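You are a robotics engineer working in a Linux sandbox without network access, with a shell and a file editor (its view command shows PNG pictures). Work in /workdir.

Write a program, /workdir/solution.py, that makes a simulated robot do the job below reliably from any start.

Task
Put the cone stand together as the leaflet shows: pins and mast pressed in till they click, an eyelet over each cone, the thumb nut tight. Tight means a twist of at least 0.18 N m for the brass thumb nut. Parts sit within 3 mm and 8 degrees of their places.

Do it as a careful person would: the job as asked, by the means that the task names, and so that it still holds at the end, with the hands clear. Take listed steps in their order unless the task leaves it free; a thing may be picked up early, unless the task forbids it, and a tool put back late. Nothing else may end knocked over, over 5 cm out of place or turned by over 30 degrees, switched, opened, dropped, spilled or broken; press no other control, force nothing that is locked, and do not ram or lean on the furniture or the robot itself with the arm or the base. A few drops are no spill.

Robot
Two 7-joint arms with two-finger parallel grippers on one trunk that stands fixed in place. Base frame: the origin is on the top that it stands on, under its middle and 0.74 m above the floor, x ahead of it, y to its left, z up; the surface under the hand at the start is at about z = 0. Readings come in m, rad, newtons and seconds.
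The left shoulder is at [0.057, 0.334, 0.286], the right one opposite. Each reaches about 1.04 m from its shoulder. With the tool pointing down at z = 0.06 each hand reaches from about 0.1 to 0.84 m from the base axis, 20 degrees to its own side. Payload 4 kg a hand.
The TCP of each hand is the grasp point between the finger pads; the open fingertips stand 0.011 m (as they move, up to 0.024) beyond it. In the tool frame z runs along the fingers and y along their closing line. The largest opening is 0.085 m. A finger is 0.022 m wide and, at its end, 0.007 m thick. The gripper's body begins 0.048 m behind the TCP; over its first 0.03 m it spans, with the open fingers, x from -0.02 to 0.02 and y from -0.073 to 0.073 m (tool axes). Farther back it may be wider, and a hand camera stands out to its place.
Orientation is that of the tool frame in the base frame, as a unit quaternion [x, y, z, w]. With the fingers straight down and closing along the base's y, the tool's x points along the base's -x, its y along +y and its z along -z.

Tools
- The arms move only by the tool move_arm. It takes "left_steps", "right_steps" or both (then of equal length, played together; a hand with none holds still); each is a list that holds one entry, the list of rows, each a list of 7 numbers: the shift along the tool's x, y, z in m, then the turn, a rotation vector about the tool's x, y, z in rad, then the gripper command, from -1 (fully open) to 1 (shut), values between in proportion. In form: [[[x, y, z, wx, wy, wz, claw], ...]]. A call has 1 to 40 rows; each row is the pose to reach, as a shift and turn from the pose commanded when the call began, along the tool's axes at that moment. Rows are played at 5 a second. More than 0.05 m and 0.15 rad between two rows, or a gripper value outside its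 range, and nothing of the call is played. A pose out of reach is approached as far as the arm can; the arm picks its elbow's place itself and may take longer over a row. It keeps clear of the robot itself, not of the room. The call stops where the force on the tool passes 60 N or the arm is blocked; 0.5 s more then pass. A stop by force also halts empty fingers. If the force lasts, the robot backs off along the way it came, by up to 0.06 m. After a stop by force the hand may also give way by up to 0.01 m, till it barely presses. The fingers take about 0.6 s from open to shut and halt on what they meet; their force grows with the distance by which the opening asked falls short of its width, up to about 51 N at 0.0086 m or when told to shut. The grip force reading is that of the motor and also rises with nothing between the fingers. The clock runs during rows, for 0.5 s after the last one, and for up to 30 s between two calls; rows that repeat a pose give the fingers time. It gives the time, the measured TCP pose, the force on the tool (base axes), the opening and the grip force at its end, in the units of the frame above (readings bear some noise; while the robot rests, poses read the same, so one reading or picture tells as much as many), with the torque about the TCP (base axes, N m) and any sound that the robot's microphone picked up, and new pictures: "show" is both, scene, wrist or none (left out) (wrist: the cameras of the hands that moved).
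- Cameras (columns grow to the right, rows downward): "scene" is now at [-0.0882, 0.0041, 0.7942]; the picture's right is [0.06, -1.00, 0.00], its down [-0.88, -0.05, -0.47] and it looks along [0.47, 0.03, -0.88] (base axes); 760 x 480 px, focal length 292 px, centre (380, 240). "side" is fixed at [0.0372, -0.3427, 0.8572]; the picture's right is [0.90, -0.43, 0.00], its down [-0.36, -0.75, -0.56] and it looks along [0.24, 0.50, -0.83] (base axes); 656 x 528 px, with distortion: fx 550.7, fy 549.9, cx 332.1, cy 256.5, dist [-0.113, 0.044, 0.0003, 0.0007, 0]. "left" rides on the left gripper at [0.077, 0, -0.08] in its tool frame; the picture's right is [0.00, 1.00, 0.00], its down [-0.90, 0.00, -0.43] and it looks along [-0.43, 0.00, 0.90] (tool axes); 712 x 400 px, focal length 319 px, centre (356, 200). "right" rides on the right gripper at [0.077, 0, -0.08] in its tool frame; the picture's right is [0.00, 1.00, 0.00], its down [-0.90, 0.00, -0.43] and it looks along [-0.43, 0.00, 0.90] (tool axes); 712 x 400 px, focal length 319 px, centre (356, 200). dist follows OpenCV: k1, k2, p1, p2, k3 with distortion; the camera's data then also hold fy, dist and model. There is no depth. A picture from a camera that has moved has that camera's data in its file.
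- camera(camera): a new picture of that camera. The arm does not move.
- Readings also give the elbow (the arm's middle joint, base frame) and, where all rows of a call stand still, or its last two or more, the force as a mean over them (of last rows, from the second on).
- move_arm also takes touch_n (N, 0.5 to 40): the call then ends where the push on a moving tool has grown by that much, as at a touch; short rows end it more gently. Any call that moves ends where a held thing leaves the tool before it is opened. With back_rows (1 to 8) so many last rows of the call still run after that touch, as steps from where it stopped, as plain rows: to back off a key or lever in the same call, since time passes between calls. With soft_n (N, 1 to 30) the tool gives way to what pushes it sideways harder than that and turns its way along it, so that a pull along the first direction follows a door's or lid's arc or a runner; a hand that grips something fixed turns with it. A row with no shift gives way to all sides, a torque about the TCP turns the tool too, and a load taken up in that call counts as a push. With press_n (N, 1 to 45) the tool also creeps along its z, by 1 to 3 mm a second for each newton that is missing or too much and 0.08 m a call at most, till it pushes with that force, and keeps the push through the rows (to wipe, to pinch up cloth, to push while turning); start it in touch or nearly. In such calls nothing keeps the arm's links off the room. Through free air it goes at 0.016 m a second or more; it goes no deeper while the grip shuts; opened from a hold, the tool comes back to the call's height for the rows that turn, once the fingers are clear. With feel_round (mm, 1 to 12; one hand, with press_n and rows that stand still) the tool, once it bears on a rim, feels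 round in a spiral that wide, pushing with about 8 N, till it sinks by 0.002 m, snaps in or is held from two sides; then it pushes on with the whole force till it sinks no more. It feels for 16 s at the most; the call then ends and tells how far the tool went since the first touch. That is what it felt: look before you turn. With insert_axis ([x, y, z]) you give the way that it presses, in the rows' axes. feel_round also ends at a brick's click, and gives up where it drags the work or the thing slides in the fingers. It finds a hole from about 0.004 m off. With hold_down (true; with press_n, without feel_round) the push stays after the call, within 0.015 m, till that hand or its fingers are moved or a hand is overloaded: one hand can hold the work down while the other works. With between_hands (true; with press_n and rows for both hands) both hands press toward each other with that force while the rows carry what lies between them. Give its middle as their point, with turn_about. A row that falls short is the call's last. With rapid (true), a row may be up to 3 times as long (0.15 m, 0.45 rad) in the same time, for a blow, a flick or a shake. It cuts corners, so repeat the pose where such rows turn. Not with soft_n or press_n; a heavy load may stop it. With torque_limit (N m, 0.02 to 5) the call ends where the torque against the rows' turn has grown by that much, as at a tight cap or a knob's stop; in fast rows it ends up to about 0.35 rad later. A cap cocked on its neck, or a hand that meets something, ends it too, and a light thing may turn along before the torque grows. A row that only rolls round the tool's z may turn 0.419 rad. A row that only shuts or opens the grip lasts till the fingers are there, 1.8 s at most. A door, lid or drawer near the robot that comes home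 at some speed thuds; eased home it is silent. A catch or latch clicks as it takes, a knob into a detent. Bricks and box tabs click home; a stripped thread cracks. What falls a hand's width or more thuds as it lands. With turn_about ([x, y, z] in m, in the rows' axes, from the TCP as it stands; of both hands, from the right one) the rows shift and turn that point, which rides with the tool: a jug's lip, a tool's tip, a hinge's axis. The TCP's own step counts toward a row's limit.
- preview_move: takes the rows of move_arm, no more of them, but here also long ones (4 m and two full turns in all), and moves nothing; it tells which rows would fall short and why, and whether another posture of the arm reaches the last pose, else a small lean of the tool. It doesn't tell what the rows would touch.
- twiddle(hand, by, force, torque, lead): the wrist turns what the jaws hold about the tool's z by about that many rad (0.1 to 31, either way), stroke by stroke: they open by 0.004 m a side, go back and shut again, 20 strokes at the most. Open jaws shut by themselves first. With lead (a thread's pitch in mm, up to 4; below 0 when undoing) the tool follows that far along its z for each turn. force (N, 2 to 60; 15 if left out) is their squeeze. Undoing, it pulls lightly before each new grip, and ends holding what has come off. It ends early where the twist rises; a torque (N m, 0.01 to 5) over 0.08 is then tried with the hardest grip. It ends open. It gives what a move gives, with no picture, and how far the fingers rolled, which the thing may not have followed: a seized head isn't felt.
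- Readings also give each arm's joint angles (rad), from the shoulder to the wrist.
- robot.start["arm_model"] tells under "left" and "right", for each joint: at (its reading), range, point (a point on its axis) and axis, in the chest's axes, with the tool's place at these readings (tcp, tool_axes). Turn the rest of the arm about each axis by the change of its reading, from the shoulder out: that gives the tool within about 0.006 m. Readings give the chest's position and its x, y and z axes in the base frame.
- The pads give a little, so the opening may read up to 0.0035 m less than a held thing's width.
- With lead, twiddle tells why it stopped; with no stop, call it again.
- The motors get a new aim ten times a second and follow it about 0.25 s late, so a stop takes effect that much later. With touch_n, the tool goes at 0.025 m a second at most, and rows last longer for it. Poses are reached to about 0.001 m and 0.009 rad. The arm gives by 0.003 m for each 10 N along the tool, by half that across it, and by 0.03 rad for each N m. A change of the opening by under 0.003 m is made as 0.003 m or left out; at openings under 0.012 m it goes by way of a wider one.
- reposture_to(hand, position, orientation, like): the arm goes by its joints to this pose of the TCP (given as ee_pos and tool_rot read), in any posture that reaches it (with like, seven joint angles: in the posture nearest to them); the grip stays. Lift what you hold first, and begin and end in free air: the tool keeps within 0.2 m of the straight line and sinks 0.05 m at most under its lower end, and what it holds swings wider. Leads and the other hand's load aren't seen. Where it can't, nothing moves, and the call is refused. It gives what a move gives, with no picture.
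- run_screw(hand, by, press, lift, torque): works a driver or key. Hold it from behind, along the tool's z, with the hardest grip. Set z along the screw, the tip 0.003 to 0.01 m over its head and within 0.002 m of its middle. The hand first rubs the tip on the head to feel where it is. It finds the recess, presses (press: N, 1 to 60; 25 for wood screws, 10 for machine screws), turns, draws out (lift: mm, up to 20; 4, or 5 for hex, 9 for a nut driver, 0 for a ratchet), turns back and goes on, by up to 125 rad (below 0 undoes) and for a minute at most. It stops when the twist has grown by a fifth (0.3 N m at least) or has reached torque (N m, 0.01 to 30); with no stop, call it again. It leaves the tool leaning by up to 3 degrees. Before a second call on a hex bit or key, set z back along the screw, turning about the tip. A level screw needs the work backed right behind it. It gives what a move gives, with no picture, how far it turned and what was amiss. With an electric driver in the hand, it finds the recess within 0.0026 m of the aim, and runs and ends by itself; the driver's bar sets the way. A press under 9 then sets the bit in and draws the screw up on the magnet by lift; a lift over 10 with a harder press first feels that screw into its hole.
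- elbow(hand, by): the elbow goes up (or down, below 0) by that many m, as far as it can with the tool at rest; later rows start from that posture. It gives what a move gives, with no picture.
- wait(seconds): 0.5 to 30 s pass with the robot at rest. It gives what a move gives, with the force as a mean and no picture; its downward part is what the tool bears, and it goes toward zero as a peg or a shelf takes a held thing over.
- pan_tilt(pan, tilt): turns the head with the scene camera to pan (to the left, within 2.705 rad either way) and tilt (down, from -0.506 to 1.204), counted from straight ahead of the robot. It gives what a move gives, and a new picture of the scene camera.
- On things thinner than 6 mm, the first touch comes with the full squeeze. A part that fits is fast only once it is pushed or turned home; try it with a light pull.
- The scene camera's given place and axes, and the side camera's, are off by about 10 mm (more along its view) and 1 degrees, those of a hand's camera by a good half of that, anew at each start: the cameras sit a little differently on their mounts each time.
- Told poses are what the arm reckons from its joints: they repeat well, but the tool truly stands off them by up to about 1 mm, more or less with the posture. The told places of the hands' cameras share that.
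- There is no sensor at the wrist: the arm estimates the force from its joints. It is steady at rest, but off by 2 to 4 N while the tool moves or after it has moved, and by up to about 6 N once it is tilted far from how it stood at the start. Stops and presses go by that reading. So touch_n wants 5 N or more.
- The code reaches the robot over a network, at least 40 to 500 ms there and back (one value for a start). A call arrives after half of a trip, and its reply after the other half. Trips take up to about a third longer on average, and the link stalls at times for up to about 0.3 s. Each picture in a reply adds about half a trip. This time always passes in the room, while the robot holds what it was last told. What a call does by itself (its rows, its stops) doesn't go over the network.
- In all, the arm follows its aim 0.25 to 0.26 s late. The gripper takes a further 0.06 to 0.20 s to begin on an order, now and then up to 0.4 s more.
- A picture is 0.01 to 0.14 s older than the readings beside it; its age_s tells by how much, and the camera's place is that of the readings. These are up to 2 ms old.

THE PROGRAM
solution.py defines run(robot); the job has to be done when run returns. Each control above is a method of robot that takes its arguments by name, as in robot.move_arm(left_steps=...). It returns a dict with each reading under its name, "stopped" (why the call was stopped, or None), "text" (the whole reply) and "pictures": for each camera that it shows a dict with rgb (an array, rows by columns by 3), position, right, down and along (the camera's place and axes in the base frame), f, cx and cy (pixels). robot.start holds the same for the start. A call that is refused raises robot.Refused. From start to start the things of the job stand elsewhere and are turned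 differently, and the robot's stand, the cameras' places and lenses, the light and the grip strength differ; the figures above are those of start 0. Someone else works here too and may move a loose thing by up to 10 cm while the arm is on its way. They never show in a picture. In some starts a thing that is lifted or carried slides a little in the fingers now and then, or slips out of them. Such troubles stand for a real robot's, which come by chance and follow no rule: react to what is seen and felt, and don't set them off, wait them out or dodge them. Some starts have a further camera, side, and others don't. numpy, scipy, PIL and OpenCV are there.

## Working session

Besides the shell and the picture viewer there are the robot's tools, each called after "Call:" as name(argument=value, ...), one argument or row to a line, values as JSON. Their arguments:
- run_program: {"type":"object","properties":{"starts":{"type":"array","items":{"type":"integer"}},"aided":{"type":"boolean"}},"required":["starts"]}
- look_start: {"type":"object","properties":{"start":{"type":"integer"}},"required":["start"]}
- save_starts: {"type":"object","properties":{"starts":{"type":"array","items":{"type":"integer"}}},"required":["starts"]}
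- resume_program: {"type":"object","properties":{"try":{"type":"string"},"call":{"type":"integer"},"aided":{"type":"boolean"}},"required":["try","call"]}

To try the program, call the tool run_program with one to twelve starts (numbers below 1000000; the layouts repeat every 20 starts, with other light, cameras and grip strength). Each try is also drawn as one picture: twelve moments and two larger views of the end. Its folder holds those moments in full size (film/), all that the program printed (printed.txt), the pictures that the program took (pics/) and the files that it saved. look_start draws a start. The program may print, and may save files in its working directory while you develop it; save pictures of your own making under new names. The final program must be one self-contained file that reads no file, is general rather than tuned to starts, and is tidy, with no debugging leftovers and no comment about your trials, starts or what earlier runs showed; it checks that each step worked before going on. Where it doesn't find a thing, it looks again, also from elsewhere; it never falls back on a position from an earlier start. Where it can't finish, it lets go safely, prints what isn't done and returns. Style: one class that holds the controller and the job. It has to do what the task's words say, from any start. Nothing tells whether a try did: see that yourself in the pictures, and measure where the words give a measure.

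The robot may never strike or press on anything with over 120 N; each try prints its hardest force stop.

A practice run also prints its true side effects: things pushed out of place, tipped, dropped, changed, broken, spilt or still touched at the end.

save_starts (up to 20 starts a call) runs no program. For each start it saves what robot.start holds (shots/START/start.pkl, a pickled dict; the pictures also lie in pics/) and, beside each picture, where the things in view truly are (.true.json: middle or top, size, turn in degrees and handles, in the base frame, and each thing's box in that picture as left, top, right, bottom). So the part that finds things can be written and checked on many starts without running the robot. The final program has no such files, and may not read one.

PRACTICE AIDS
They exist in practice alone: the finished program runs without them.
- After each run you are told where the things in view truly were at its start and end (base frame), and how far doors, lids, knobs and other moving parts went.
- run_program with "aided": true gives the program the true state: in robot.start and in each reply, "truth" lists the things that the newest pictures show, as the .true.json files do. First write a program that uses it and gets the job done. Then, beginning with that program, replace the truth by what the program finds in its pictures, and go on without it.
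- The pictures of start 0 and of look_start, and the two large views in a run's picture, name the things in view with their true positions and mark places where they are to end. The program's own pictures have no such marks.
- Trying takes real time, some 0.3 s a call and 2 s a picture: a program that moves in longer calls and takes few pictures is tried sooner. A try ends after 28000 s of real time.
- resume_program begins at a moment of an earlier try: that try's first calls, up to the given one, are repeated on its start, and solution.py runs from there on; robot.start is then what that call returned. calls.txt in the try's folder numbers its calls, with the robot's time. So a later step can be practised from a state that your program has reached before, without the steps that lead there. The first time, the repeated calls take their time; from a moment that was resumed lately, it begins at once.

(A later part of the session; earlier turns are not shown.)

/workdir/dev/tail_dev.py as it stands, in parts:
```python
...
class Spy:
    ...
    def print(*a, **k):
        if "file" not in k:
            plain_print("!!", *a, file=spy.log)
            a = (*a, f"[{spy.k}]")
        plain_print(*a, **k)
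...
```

View /workdir/runs/030_start309/film.png

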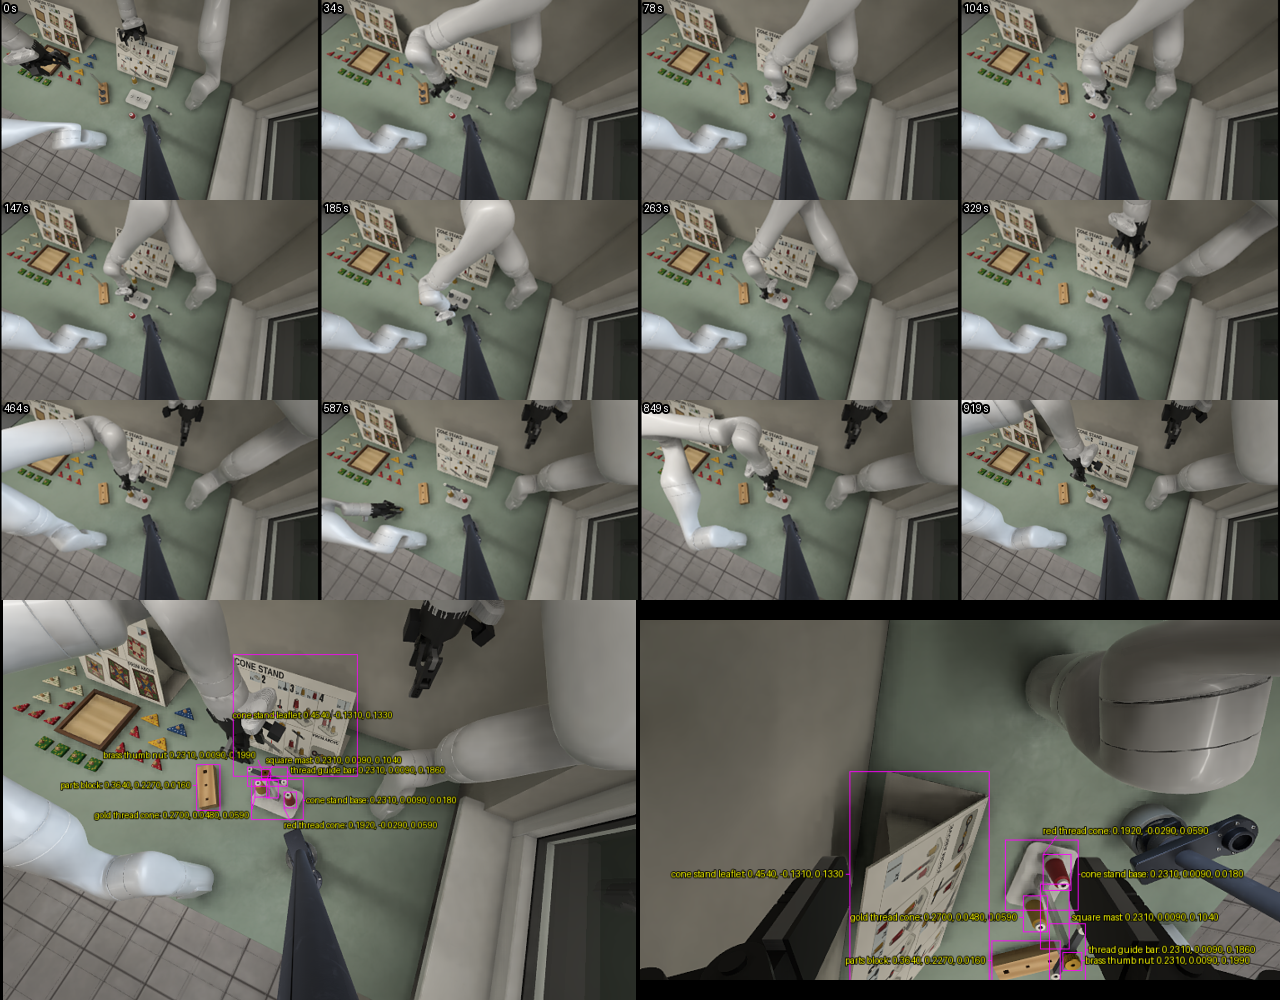

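Call:
run_program(
  starts=[403,428,450,471,492,514,535,556,1001,2013,3006,4017],
  aided=false,
)

```text
start 403: the program ran to its end; ended at 577 s after 196 calls; force stops 0; side effects: none; picture: runs/031_start403/film.png
truly, at the start (base frame, m): cone stand base middle [0.296, 0.057, 0.018], turned 159.0 degrees; red thread cone middle [0.383, -0.228, 0.033], turned 2.0 degrees; gold thread cone middle [0.268, -0.126, 0.033], turned 73.0 degrees; thread guide bar middle [0.372, -0.062, 0.005], turned -168.0 degrees; spool pin middle [0.295, 0.246, 0.057], turned 97.0 degrees; spool pin middle [0.349, 0.253, 0.057], turned 97.0 degrees; square mast middle [0.404, 0.26, 0.101], turned -83.0 degrees; brass thumb nut middle [0.318, -0.341, 0.009], turned 83.0 degrees; cone stand leaflet middle [0.576, 0.017, 0.133], turned -86.0 degrees; blue large triangle patch middle [0.426, 0.52, 0.01], turned -88.0 degrees; blue large triangle patch middle [0.506, 0.54, 0.01], turned -88.0 degrees; yellow large triangle patch middle [0.341, 0.55, 0.01], turned -93.0 degrees; parts block middle [0.349, 0.253, 0.016], turned 7.0 degrees; red small triangle patch middle [0.261, 0.496, 0.01], turned -90.0 degrees; yellow large triangle patch middle [0.426, 0.65, 0.01], turned -93.0 degrees; red small triangle patch middle [0.261, 0.581, 0.01], turned -90.0 degrees
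truly, at the end (base frame, m): cone stand base middle [0.296, 0.057, 0.018], turned 159.0 degrees; red thread cone middle [0.245, 0.078, 0.059], turned -36.0 degrees; gold thread cone middle [0.347, 0.038, 0.059], turned -27.0 degrees; thread guide bar middle [0.296, 0.057, 0.186], turned -20.0 degrees; spool pin middle [0.244, 0.077, 0.048], turned -21.0 degrees; spool pin middle [0.347, 0.038, 0.048], turned 39.0 degrees; square mast middle [0.296, 0.057, 0.104], turned -111.0 degrees; brass thumb nut middle [0.296, 0.057, 0.199], turned -163.0 degrees; cone stand leaflet middle [0.576, 0.017, 0.133], turned -86.0 degrees; parts block middle [0.35, 0.253, 0.016], turned 8.0 degrees
The cone stand is put together.

start 428: the program ran to its end; ended at 684 s after 221 calls; force stops 0; side effects: none; picture: runs/031_start428/film.png
truly, at the start (base frame, m): cone stand base middle [0.292, 0.191, 0.018], turned -5.0 degrees; red thread cone middle [0.358, 0.054, 0.033], turned -16.0 degrees; gold thread cone middle [0.258, -0.016, 0.033], turned -1.0 degrees; thread guide bar middle [0.25, -0.112, 0.005], turned -127.0 degrees; spool pin middle [0.226, 0.324, 0.057], turned 127.0 degrees; spool pin middle [0.27, 0.357, 0.057], turned 127.0 degrees; square mast middle [0.314, 0.391, 0.101], turned -53.0 degrees; brass thumb nut middle [0.293, 0.054, 0.009], turned -51.0 degrees; blue large triangle patch middle [0.426, 0.62, 0.01], turned -88.0 degrees; cone stand leaflet middle [0.572, 0.073, 0.133], turned -96.0 degrees; blue large triangle patch middle [0.505, 0.64, 0.01], turned -88.0 degrees; yellow large triangle patch middle [0.34, 0.65, 0.01], turned -93.0 degrees; yellow large triangle patch middle [0.425, 0.75, 0.01], turned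 -93.0 degrees; red small triangle patch middle [0.26, 0.597, 0.01], turned -90.0 degrees; red small triangle patch middle [0.345, 0.767, 0.01], turned -90.0 degrees; red small triangle patch middle [0.26, 0.682, 0.01], turned -90.0 degrees
truly, at the end (base frame, m): cone stand base middle [0.292, 0.191, 0.018], turned -5.0 degrees; red thread cone middle [0.237, 0.196, 0.059], turned 160.0 degrees; gold thread cone middle [0.347, 0.187, 0.059], turned -125.0 degrees; thread guide bar middle [0.292, 0.191, 0.186], turned 175.0 degrees; spool pin middle [0.237, 0.195, 0.048], turned 88.0 degrees; spool pin middle [0.347, 0.186, 0.048], turned 115.0 degrees; square mast middle [0.292, 0.191, 0.104], turned -95.0 degrees; brass thumb nut middle [0.292, 0.191, 0.199], turned -65.0 degrees; parts block middle [0.27, 0.357, 0.016], turned 37.0 degrees; cone stand leaflet middle [0.572, 0.073, 0.133], turned -96.0 degrees
Guide bar: the fingers didn't get hold of the guide bar.
The cone stand is put together.

start 450: the program ran to its end; ended at 736 s after 267 calls; force stops 0; side effects: none; picture: runs/031_start450/film.png
truly, at the start (base frame, m): cone stand base middle [0.236, 0.072, 0.018], turned 119.0 degrees; red thread cone middle [0.222, -0.095, 0.033], turned 141.0 degrees; gold thread cone middle [0.335, -0.24, 0.033], turned -132.0 degrees; thread guide bar middle [0.165, -0.223, 0.005], turned -51.0 degrees; spool pin middle [0.296, 0.235, 0.057], turned 96.0 degrees; spool pin middle [0.35, 0.241, 0.057], turned 96.0 degrees; square mast middle [0.405, 0.247, 0.101], turned -84.0 degrees; brass thumb nut middle [0.384, 0.16, 0.009], turned 83.0 degrees; cone stand leaflet middle [0.569, 0.028, 0.133], turned -89.0 degrees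; parts block middle [0.35, 0.241, 0.016], turned 6.0 degrees; blue large triangle patch middle [0.426, 0.52, 0.01], turned -88.0 degrees; blue large triangle patch middle [0.506, 0.54, 0.01], turned -88.0 degrees; yellow large triangle patch middle [0.341, 0.55, 0.01], turned -93.0 degrees; red small triangle patch middle [0.261, 0.496, 0.01], turned -90.0 degrees; yellow large triangle patch middle [0.426, 0.65, 0.01], turned -93.0 degrees; red small triangle patch middle [0.346, 0.666, 0.01], turned -90.0 degrees
truly, at the end (base frame, m): cone stand base middle [0.236, 0.072, 0.018], turned 118.0 degrees; red thread cone middle [0.21, 0.12, 0.059], turned -14.0 degrees; gold thread cone middle [0.262, 0.025, 0.059], turned 126.0 degrees; thread guide bar middle [0.236, 0.073, 0.186], turned -62.0 degrees; spool pin middle [0.21, 0.121, 0.048], turned 119.0 degrees; spool pin middle [0.263, 0.024, 0.048], turned 172.0 degrees; square mast middle [0.236, 0.072, 0.104], turned -151.0 degrees; brass thumb nut middle [0.236, 0.072, 0.199], turned 105.0 degrees; parts block middle [0.35, 0.241, 0.016], turned 6.0 degrees; cone stand leaflet middle [0.569, 0.028, 0.133], turned -89.0 degrees
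Second pin: the second pin has swung in the fingers.
The cone stand is put together.

start 471: the program ran to its end; ended at 654 s after 227 calls; force stops 0; side effects: none; picture: runs/031_start471/film.png
truly, at the start (base frame, m): cone stand base middle [0.291, 0.116, 0.018], turned 33.0 degrees; red thread cone middle [0.468, 0.092, 0.033], turned 159.0 degrees; gold thread cone middle [0.326, -0.031, 0.033], turned 25.0 degrees; thread guide bar middle [0.081, -0.025, 0.005], turned -133.0 degrees; spool pin middle [0.405, 0.275, 0.057], turned 42.0 degrees; spool pin middle [0.443, 0.234, 0.057], turned 42.0 degrees; square mast middle [0.48, 0.193, 0.101], turned -138.0 degrees; brass thumb nut middle [0.245, -0.064, 0.009], turned 37.0 degrees; cone stand leaflet middle [0.522, -0.093, 0.133], turned -136.0 degrees; parts block middle [0.443, 0.234, 0.016], turned -48.0 degrees; red small triangle patch middle [0.606, 0.45, 0.01], turned -135.0 degrees; red small triangle patch middle [0.666, 0.51, 0.01], turned -135.0 degrees; yellow large triangle patch middle [0.7, 0.431, 0.01], turned -138.0 degrees
truly, at the end (base frame, m): cone stand base middle [0.292, 0.115, 0.018], turned 33.0 degrees; red thread cone middle [0.245, 0.085, 0.059], turned -89.0 degrees; gold thread cone middle [0.338, 0.145, 0.059], turned 151.0 degrees; thread guide bar middle [0.292, 0.115, 0.186], turned -147.0 degrees; spool pin middle [0.245, 0.085, 0.048], turned -45.0 degrees; spool pin middle [0.338, 0.145, 0.048], turned -102.0 degrees; square mast middle [0.292, 0.115, 0.104], turned -147.0 degrees; brass thumb nut middle [0.292, 0.115, 0.199], turned 24.0 degrees; parts block middle [0.443, 0.235, 0.016], turned -48.0 degrees; cone stand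 leaflet middle [0.522, -0.093, 0.133], turned -136.0 degrees
The cone stand is put together.

start 492: the program ran to its end; ended at 594 s after 192 calls; force stops 0; side effects: none; picture: runs/031_start492/film.png
truly, at the start (base frame, m): cone stand base middle [0.303, 0.014, 0.018], turned 33.0 degrees; red thread cone middle [0.129, -0.054, 0.033], turned 160.0 degrees; gold thread cone middle [0.235, -0.161, 0.033], turned 81.0 degrees; thread guide bar middle [0.353, -0.254, 0.005], turned -166.0 degrees; spool pin middle [0.198, 0.205, 0.057], turned 95.0 degrees; spool pin middle [0.252, 0.21, 0.057], turned 95.0 degrees; square mast middle [0.307, 0.215, 0.101], turned -85.0 degrees; brass thumb nut middle [0.352, -0.127, 0.009], turned 130.0 degrees; cone stand leaflet middle [0.591, 0.028, 0.133], turned -90.0 degrees; blue large triangle patch middle [0.506, 0.54, 0.01], turned -88.0 degrees; blue large triangle patch middle [0.426, 0.52, 0.01], turned -88.0 degrees; yellow large triangle patch middle [0.341, 0.55, 0.01], turned -93.0 degrees; yellow large triangle patch middle [0.426, 0.65, 0.01], turned -93.0 degrees; red small triangle patch middle [0.261, 0.496, 0.01], turned -90.0 degrees
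truly, at the end (base frame, m): cone stand base middle [0.303, 0.014, 0.018], turned 33.0 degrees; red thread cone middle [0.257, -0.016, 0.059], turned -7.0 degrees; gold thread cone middle [0.349, 0.044, 0.059], turned -110.0 degrees; thread guide bar middle [0.303, 0.013, 0.186], turned -147.0 degrees; spool pin middle [0.257, -0.016, 0.048], turned 25.0 degrees; spool pin middle [0.349, 0.044, 0.048], turned 93.0 degrees; square mast middle [0.303, 0.014, 0.104], turned -147.0 degrees; brass thumb nut middle [0.303, 0.014, 0.199], turned -165.0 degrees; parts block middle [0.252, 0.209, 0.016], turned 5.0 degrees; cone stand leaflet middle [0.591, 0.028, 0.133], turned -90.0 degrees; red small triangle patch middle [0.261, 0.496, 0.01], turned -90.0 degrees; yellow large triangle patch middle [0.341, 0.55, 0.01], turned -93.0 degrees; red small triangle patch middle [0.261, 0.581, 0.01], turned -90.0 degrees; blue large triangle patch middle [0.426, 0.52, 0.01], turned -88.0 degrees
The cone stand is put together.

start 514: the program ran to its end; ended at 575 s after 191 calls; force stops 0; side effects: none; picture: runs/031_start514/film.png
truly, at the start (base frame, m): cone stand base middle [0.218, -0.082, 0.018], turned -141.0 degrees; red thread cone middle [0.461, -0.055, 0.033], turned -7.0 degrees; gold thread cone middle [0.389, -0.131, 0.033], turned 99.0 degrees; thread guide bar middle [0.239, -0.371, 0.005], turned 81.0 degrees; spool pin middle [0.383, 0.043, 0.057], turned 103.0 degrees; spool pin middle [0.437, 0.056, 0.057], turned 103.0 degrees; square mast middle [0.49, 0.068, 0.101], turned -77.0 degrees; brass thumb nut middle [0.431, -0.254, 0.009], turned 60.0 degrees; cone stand leaflet middle [0.642, -0.165, 0.133], turned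 -92.0 degrees; parts block middle [0.437, 0.056, 0.016], turned 13.0 degrees; blue large triangle patch middle [0.476, 0.37, 0.01], turned -88.0 degrees; red small triangle patch middle [0.31, 0.347, 0.01], turned -90.0 degrees; yellow large triangle patch middle [0.391, 0.4, 0.01], turned -93.0 degrees; blue large triangle patch middle [0.556, 0.39, 0.01], turned -88.0 degrees; red small triangle patch middle [0.31, 0.432, 0.01], turned -90.0 degrees
truly, at the end (base frame, m): cone stand base middle [0.218, -0.083, 0.018], turned -141.0 degrees; red thread cone middle [0.175, -0.118, 0.059], turned 138.0 degrees; gold thread cone middle [0.261, -0.048, 0.059], turned -112.0 degrees; thread guide bar middle [0.218, -0.083, 0.186], turned 39.0 degrees; spool pin middle [0.175, -0.117, 0.048], turned -141.0 degrees; spool pin middle [0.261, -0.048, 0.048], turned 99.0 degrees; square mast middle [0.218, -0.083, 0.104], turned -141.0 degrees; brass thumb nut middle [0.218, -0.083, 0.199], turned 19.0 degrees; parts block middle [0.437, 0.055, 0.016], turned 13.0 degrees
The cone stand is put together.

start 535: the program ran to its end; ended at 597 s after 201 calls; force stops 0; side effects: none; picture: runs/031_start535/film.png
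truly, at the start (base frame, m): cone stand base middle [0.283, 0.187, 0.018], turned -63.0 degrees; red thread cone middle [0.258, -0.046, 0.033], turned -72.0 degrees; gold thread cone middle [0.104, 0.18, 0.033], turned -119.0 degrees; thread guide bar middle [0.074, -0.15, 0.005], turned 99.0 degrees; spool pin middle [0.383, 0.288, 0.057], turned 62.0 degrees; spool pin middle [0.431, 0.262, 0.057], turned 62.0 degrees; square mast middle [0.48, 0.236, 0.101], turned -118.0 degrees; brass thumb nut middle [0.184, -0.197, 0.009], turned -20.0 degrees; cone stand leaflet middle [0.512, -0.04, 0.133], turned -132.0 degrees; red small triangle patch middle [0.571, 0.485, 0.01], turned -135.0 degrees; parts block middle [0.431, 0.262, 0.016], turned -28.0 degrees; red small triangle patch middle [0.631, 0.545, 0.01], turned -135.0 degrees; green square patch middle [0.662, 0.72, 0.01], turned -132.0 degrees; red small triangle patch middle [0.691, 0.605, 0.01], turned -135.0 degrees; yellow large triangle patch middle [0.665, 0.466, 0.01], turned -138.0 degrees; red small triangle patch middle [0.751, 0.545, 0.01], turned -135.0 degrees
truly, at the end (base frame, m): cone stand base middle [0.283, 0.188, 0.018], turned -63.0 degrees; red thread cone middle [0.259, 0.237, 0.059], turned 87.0 degrees; gold thread cone middle [0.308, 0.139, 0.059], turned 43.0 degrees; thread guide bar middle [0.284, 0.187, 0.186], turned 117.0 degrees; spool pin middle [0.259, 0.237, 0.048], turned 117.0 degrees; spool pin middle [0.308, 0.138, 0.048], turned 57.0 degrees; square mast middle [0.283, 0.188, 0.104], turned -153.0 degrees; brass thumb nut middle [0.283, 0.188, 0.199], turned 66.0 degrees; parts block middle [0.431, 0.262, 0.016], turned -29.0 degrees; cone stand leaflet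 middle [0.512, -0.04, 0.133], turned -132.0 degrees
The cone stand is put together.

start 556: the program ran to its end; ended at 585 s after 201 calls; force stops 0; side effects: none; picture: runs/031_start556/film.png
truly, at the start (base frame, m): cone stand base middle [0.316, 0.082, 0.018], turned -110.0 degrees; red thread cone middle [0.171, -0.087, 0.033], turned -102.0 degrees; gold thread cone middle [0.368, -0.151, 0.033], turned -82.0 degrees; thread guide bar middle [0.207, -0.218, 0.005], turned 30.0 degrees; spool pin middle [0.254, 0.273, 0.057], turned 110.0 degrees; spool pin middle [0.306, 0.291, 0.057], turned 110.0 degrees; square mast middle [0.358, 0.31, 0.101], turned -70.0 degrees; brass thumb nut middle [0.133, 0.084, 0.009], turned 167.0 degrees; cone stand leaflet middle [0.54, 0.11, 0.133], turned -92.0 degrees; blue large triangle patch middle [0.456, 0.59, 0.01], turned -88.0 degrees; blue large triangle patch middle [0.376, 0.57, 0.01], turned -88.0 degrees; parts block middle [0.306, 0.291, 0.016], turned 20.0 degrees; yellow large triangle patch middle [0.375, 0.7, 0.01], turned -93.0 degrees
truly, at the end (base frame, m): cone stand base middle [0.316, 0.082, 0.018], turned -110.0 degrees; red thread cone middle [0.298, 0.031, 0.059], turned 84.0 degrees; gold thread cone middle [0.335, 0.134, 0.059], turned -49.0 degrees; thread guide bar middle [0.317, 0.081, 0.186], turned 70.0 degrees; spool pin middle [0.298, 0.03, 0.048], turned 56.0 degrees; spool pin middle [0.335, 0.134, 0.048], turned 131.0 degrees; square mast middle [0.316, 0.082, 0.104], turned -110.0 degrees; brass thumb nut middle [0.316, 0.082, 0.199], turned -92.0 degrees; cone stand leaflet middle [0.54, 0.11, 0.133], turned -92.0 degrees; parts block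 middle [0.306, 0.291, 0.016], turned 20.0 degrees
The cone stand is put together.

start 1001: the program ran to its end; ended at 806 s after 287 calls; force stops 0; side effects: none; picture: runs/031_start1001/film.png
truly, at the start (base frame, m): cone stand base middle [0.283, 0.036, 0.018], turned 78.0 degrees; red thread cone middle [0.002, -0.211, 0.033], turned 20.0 degrees; gold thread cone middle [0.102, -0.131, 0.033], turned 6.0 degrees; thread guide bar middle [0.103, 0.119, 0.005], turned 53.0 degrees; spool pin middle [0.395, 0.238, 0.057], turned 29.0 degrees; spool pin middle [0.422, 0.19, 0.057], turned 29.0 degrees; square mast middle [0.448, 0.142, 0.101], turned -151.0 degrees; brass thumb nut middle [0.148, 0.256, 0.009], turned 77.0 degrees; cone stand leaflet middle [0.48, -0.08, 0.133], turned -136.0 degrees; parts block middle [0.422, 0.19, 0.016], turned -61.0 degrees; red small triangle patch middle [0.535, 0.45, 0.01], turned -135.0 degrees; blue large triangle patch middle [0.669, 0.349, 0.01], turned -133.0 degrees; yellow large triangle patch middle [0.63, 0.431, 0.01], turned -138.0 degrees
truly, at the end (base frame, m): cone stand base middle [0.283, 0.036, 0.018], turned 78.0 degrees; red thread cone middle [0.272, -0.018, 0.059], turned -42.0 degrees; gold thread cone middle [0.294, 0.09, 0.059], turned -99.0 degrees; thread guide bar middle [0.283, 0.036, 0.186], turned 78.0 degrees; spool pin middle [0.272, -0.018, 0.048], turned -27.0 degrees; spool pin middle [0.294, 0.09, 0.048], turned -57.0 degrees; square mast middle [0.283, 0.036, 0.104], turned 168.0 degrees; brass thumb nut middle [0.283, 0.036, 0.199], turned 125.0 degrees; cone stand leaflet middle [0.48, -0.08, 0.133], turned -136.0 degrees; parts block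 middle [0.422, 0.19, 0.016], turned -61.0 degrees
Thumb nut: the thumb nut slipped out of the fingers.
The cone stand is put together.

start 2013: the program ran to its end; ended at 638 s after 192 calls; force stops 0; side effects: none; picture: runs/031_start2013/film.png
truly, at the start (base frame, m): cone stand base middle [0.387, 0.039, 0.018], turned -26.0 degrees; red thread cone middle [0.45, -0.243, 0.033], turned -52.0 degrees; gold thread cone middle [0.442, -0.094, 0.033], turned 172.0 degrees; thread guide bar middle [0.225, 0.01, 0.005], turned 55.0 degrees; spool pin middle [0.27, 0.198, 0.057], turned 98.0 degrees; spool pin middle [0.325, 0.206, 0.057], turned 98.0 degrees; square mast middle [0.379, 0.214, 0.101], turned -82.0 degrees; brass thumb nut middle [0.264, -0.177, 0.009], turned 85.0 degrees; cone stand leaflet middle [0.631, -0.103, 0.133], turned -89.0 degrees; parts block middle [0.325, 0.206, 0.016], turned 8.0 degrees; red small triangle patch middle [0.311, 0.446, 0.01], turned -90.0 degrees; blue large triangle patch middle [0.476, 0.47, 0.01], turned -88.0 degrees; yellow large triangle patch middle [0.391, 0.5, 0.01], turned -93.0 degrees
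truly, at the end (base frame, m): cone stand base middle [0.387, 0.039, 0.018], turned -26.0 degrees; red thread cone middle [0.338, 0.063, 0.059], turned -176.0 degrees; gold thread cone middle [0.437, 0.015, 0.059], turned 37.0 degrees; thread guide bar middle [0.387, 0.039, 0.186], turned -26.0 degrees; spool pin middle [0.338, 0.063, 0.048], turned -20.0 degrees; spool pin middle [0.437, 0.015, 0.048], turned 64.0 degrees; square mast middle [0.387, 0.039, 0.104], turned -116.0 degrees; brass thumb nut middle [0.387, 0.039, 0.199], turned 12.0 degrees; parts block middle [0.325, 0.206, 0.016], turned 8.0 degrees; cone stand leaflet middle [0.631, -0.103, 0.133], turned -89.0 degrees; red small triangle patch middle [0.311, 0.531, 0.01], turned -90.0 degrees; red small triangle patch middle [0.311, 0.616, 0.01], turned -90.0 degrees; red small triangle patch middle [0.396, 0.616, 0.01], turned -90.0 degrees; green square patch middle [0.209, 0.677, 0.01], turned -87.0 degrees; red small triangle patch middle [0.311, 0.446, 0.01], turned -90.0 degrees; yellow large triangle patch middle [0.391, 0.5, 0.01], turned -93.0 degrees
The cone stand is put together.

start 3006: the program ran to its end; ended at 573 s after 192 calls; force stops 0; side effects: none; picture: runs/031_start3006/film.png
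truly, at the start (base frame, m): cone stand base middle [0.244, -0.137, 0.018], turned 105.0 degrees; red thread cone middle [0.473, -0.495, 0.033], turned 49.0 degrees; gold thread cone middle [0.374, -0.185, 0.033], turned -106.0 degrees; thread guide bar middle [0.259, -0.311, 0.005], turned 1.0 degrees; spool pin middle [0.296, 0.074, 0.057], turned 82.0 degrees; spool pin middle [0.35, 0.067, 0.057], turned 82.0 degrees; square mast middle [0.405, 0.059, 0.101], turned -98.0 degrees; brass thumb nut middle [0.418, -0.408, 0.009], turned 39.0 degrees; cone stand leaflet middle [0.59, -0.208, 0.133], turned -93.0 degrees; parts block middle [0.35, 0.067, 0.016], turned -8.0 degrees; blue large triangle patch middle [0.426, 0.32, 0.01], turned -88.0 degrees; blue large triangle patch middle [0.506, 0.34, 0.01], turned -88.0 degrees; yellow large triangle patch middle [0.341, 0.35, 0.01], turned -93.0 degrees; red small triangle patch middle [0.26, 0.297, 0.01], turned -90.0 degrees
truly, at the end (base frame, m): cone stand base middle [0.244, -0.137, 0.018], turned 105.0 degrees; red thread cone middle [0.23, -0.084, 0.059], turned 123.0 degrees; gold thread cone middle [0.259, -0.19, 0.059], turned 62.0 degrees; thread guide bar middle [0.244, -0.137, 0.186], turned 104.0 degrees; spool pin middle [0.23, -0.084, 0.048], turned 90.0 degrees; spool pin middle [0.259, -0.19, 0.048], turned 45.0 degrees; square mast middle [0.244, -0.137, 0.104], turned -75.0 degrees; brass thumb nut middle [0.244, -0.137, 0.199], turned -172.0 degrees; parts block middle [0.35, 0.067, 0.016], turned -8.0 degrees; yellow large triangle patch middle [0.341, 0.35, 0.01], turned -93.0 degrees; blue large triangle patch middle [0.426, 0.32, 0.01], turned -88.0 degrees; cone stand leaflet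 middle [0.59, -0.208, 0.133], turned -93.0 degrees; red small triangle patch middle [0.26, 0.382, 0.01], turned -90.0 degrees; red small triangle patch middle [0.26, 0.297, 0.01], turned -90.0 degrees; yellow large triangle patch middle [0.426, 0.45, 0.01], turned -93.0 degrees; red small triangle patch middle [0.345, 0.467, 0.01], turned -90.0 degrees
The cone stand is put together.

start 4017: the program ran to its end; ended at 613 s after 195 calls; force stops 0; side effects: none; picture: runs/031_start4017/film.png
truly, at the start (base frame, m): cone stand base middle [0.272, 0.035, 0.018], turned 39.0 degrees; red thread cone middle [0.076, -0.091, 0.033], turned -130.0 degrees; gold thread cone middle [0.41, -0.009, 0.033], turned 116.0 degrees; thread guide bar middle [0.111, -0.164, 0.005], turned 53.0 degrees; spool pin middle [0.391, 0.239, 0.057], turned 11.0 degrees; spool pin middle [0.401, 0.185, 0.057], turned 11.0 degrees; square mast middle [0.411, 0.131, 0.101], turned -169.0 degrees; brass thumb nut middle [0.114, 0.056, 0.009], turned 150.0 degrees; cone stand leaflet middle [0.482, -0.148, 0.133], turned -134.0 degrees; red small triangle patch middle [0.571, 0.414, 0.01], turned -135.0 degrees; yellow large triangle patch middle [0.665, 0.395, 0.01], turned -138.0 degrees; red small triangle patch middle [0.631, 0.474, 0.01], turned -135.0 degrees; parts block middle [0.401, 0.185, 0.016], turned -79.0 degrees; blue large triangle patch middle [0.704, 0.314, 0.01], turned -133.0 degrees; red small triangle patch middle [0.691, 0.534, 0.01], turned -135.0 degrees; red small triangle patch middle [0.751, 0.474, 0.01], turned -135.0 degrees
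truly, at the end (base frame, m): cone stand base middle [0.272, 0.035, 0.018], turned 39.0 degrees; red thread cone middle [0.229, -0.001, 0.059], turned -60.0 degrees; gold thread cone middle [0.315, 0.069, 0.059], turned -98.0 degrees; thread guide bar middle [0.272, 0.034, 0.186], turned 39.0 degrees; spool pin middle [0.229, 0.0, 0.048], turned -51.0 degrees; spool pin middle [0.315, 0.069, 0.048], turned -97.0 degrees; square mast middle [0.272, 0.035, 0.104], turned 129.0 degrees; brass thumb nut middle [0.272, 0.035, 0.199], turned 21.0 degrees; cone stand leaflet middle [0.482, -0.148, 0.133], turned -134.0 degrees; parts block middle [0.4, 0.185, 0.016], turned -80.0 degrees
The cone stand is put together.
```

```bash
cd /workdir && md5sum solution.py && python3 -c "import ast;ast.parse(open('solution.py').read());print('parses')" && grep -nE "open\(|pickle|truth|imread|imwrite|np\.load|np\.save" solution.py; wc -l solution.py; ls runs | tail -8
```

```text
d9dbbb5cf6a1e9161d020ff0d446e0e5  solution.py
parses
1778 solution.py
031_start403
031_start428
031_start450
031_start471
031_start492
031_start514
031_start535
031_start556
```

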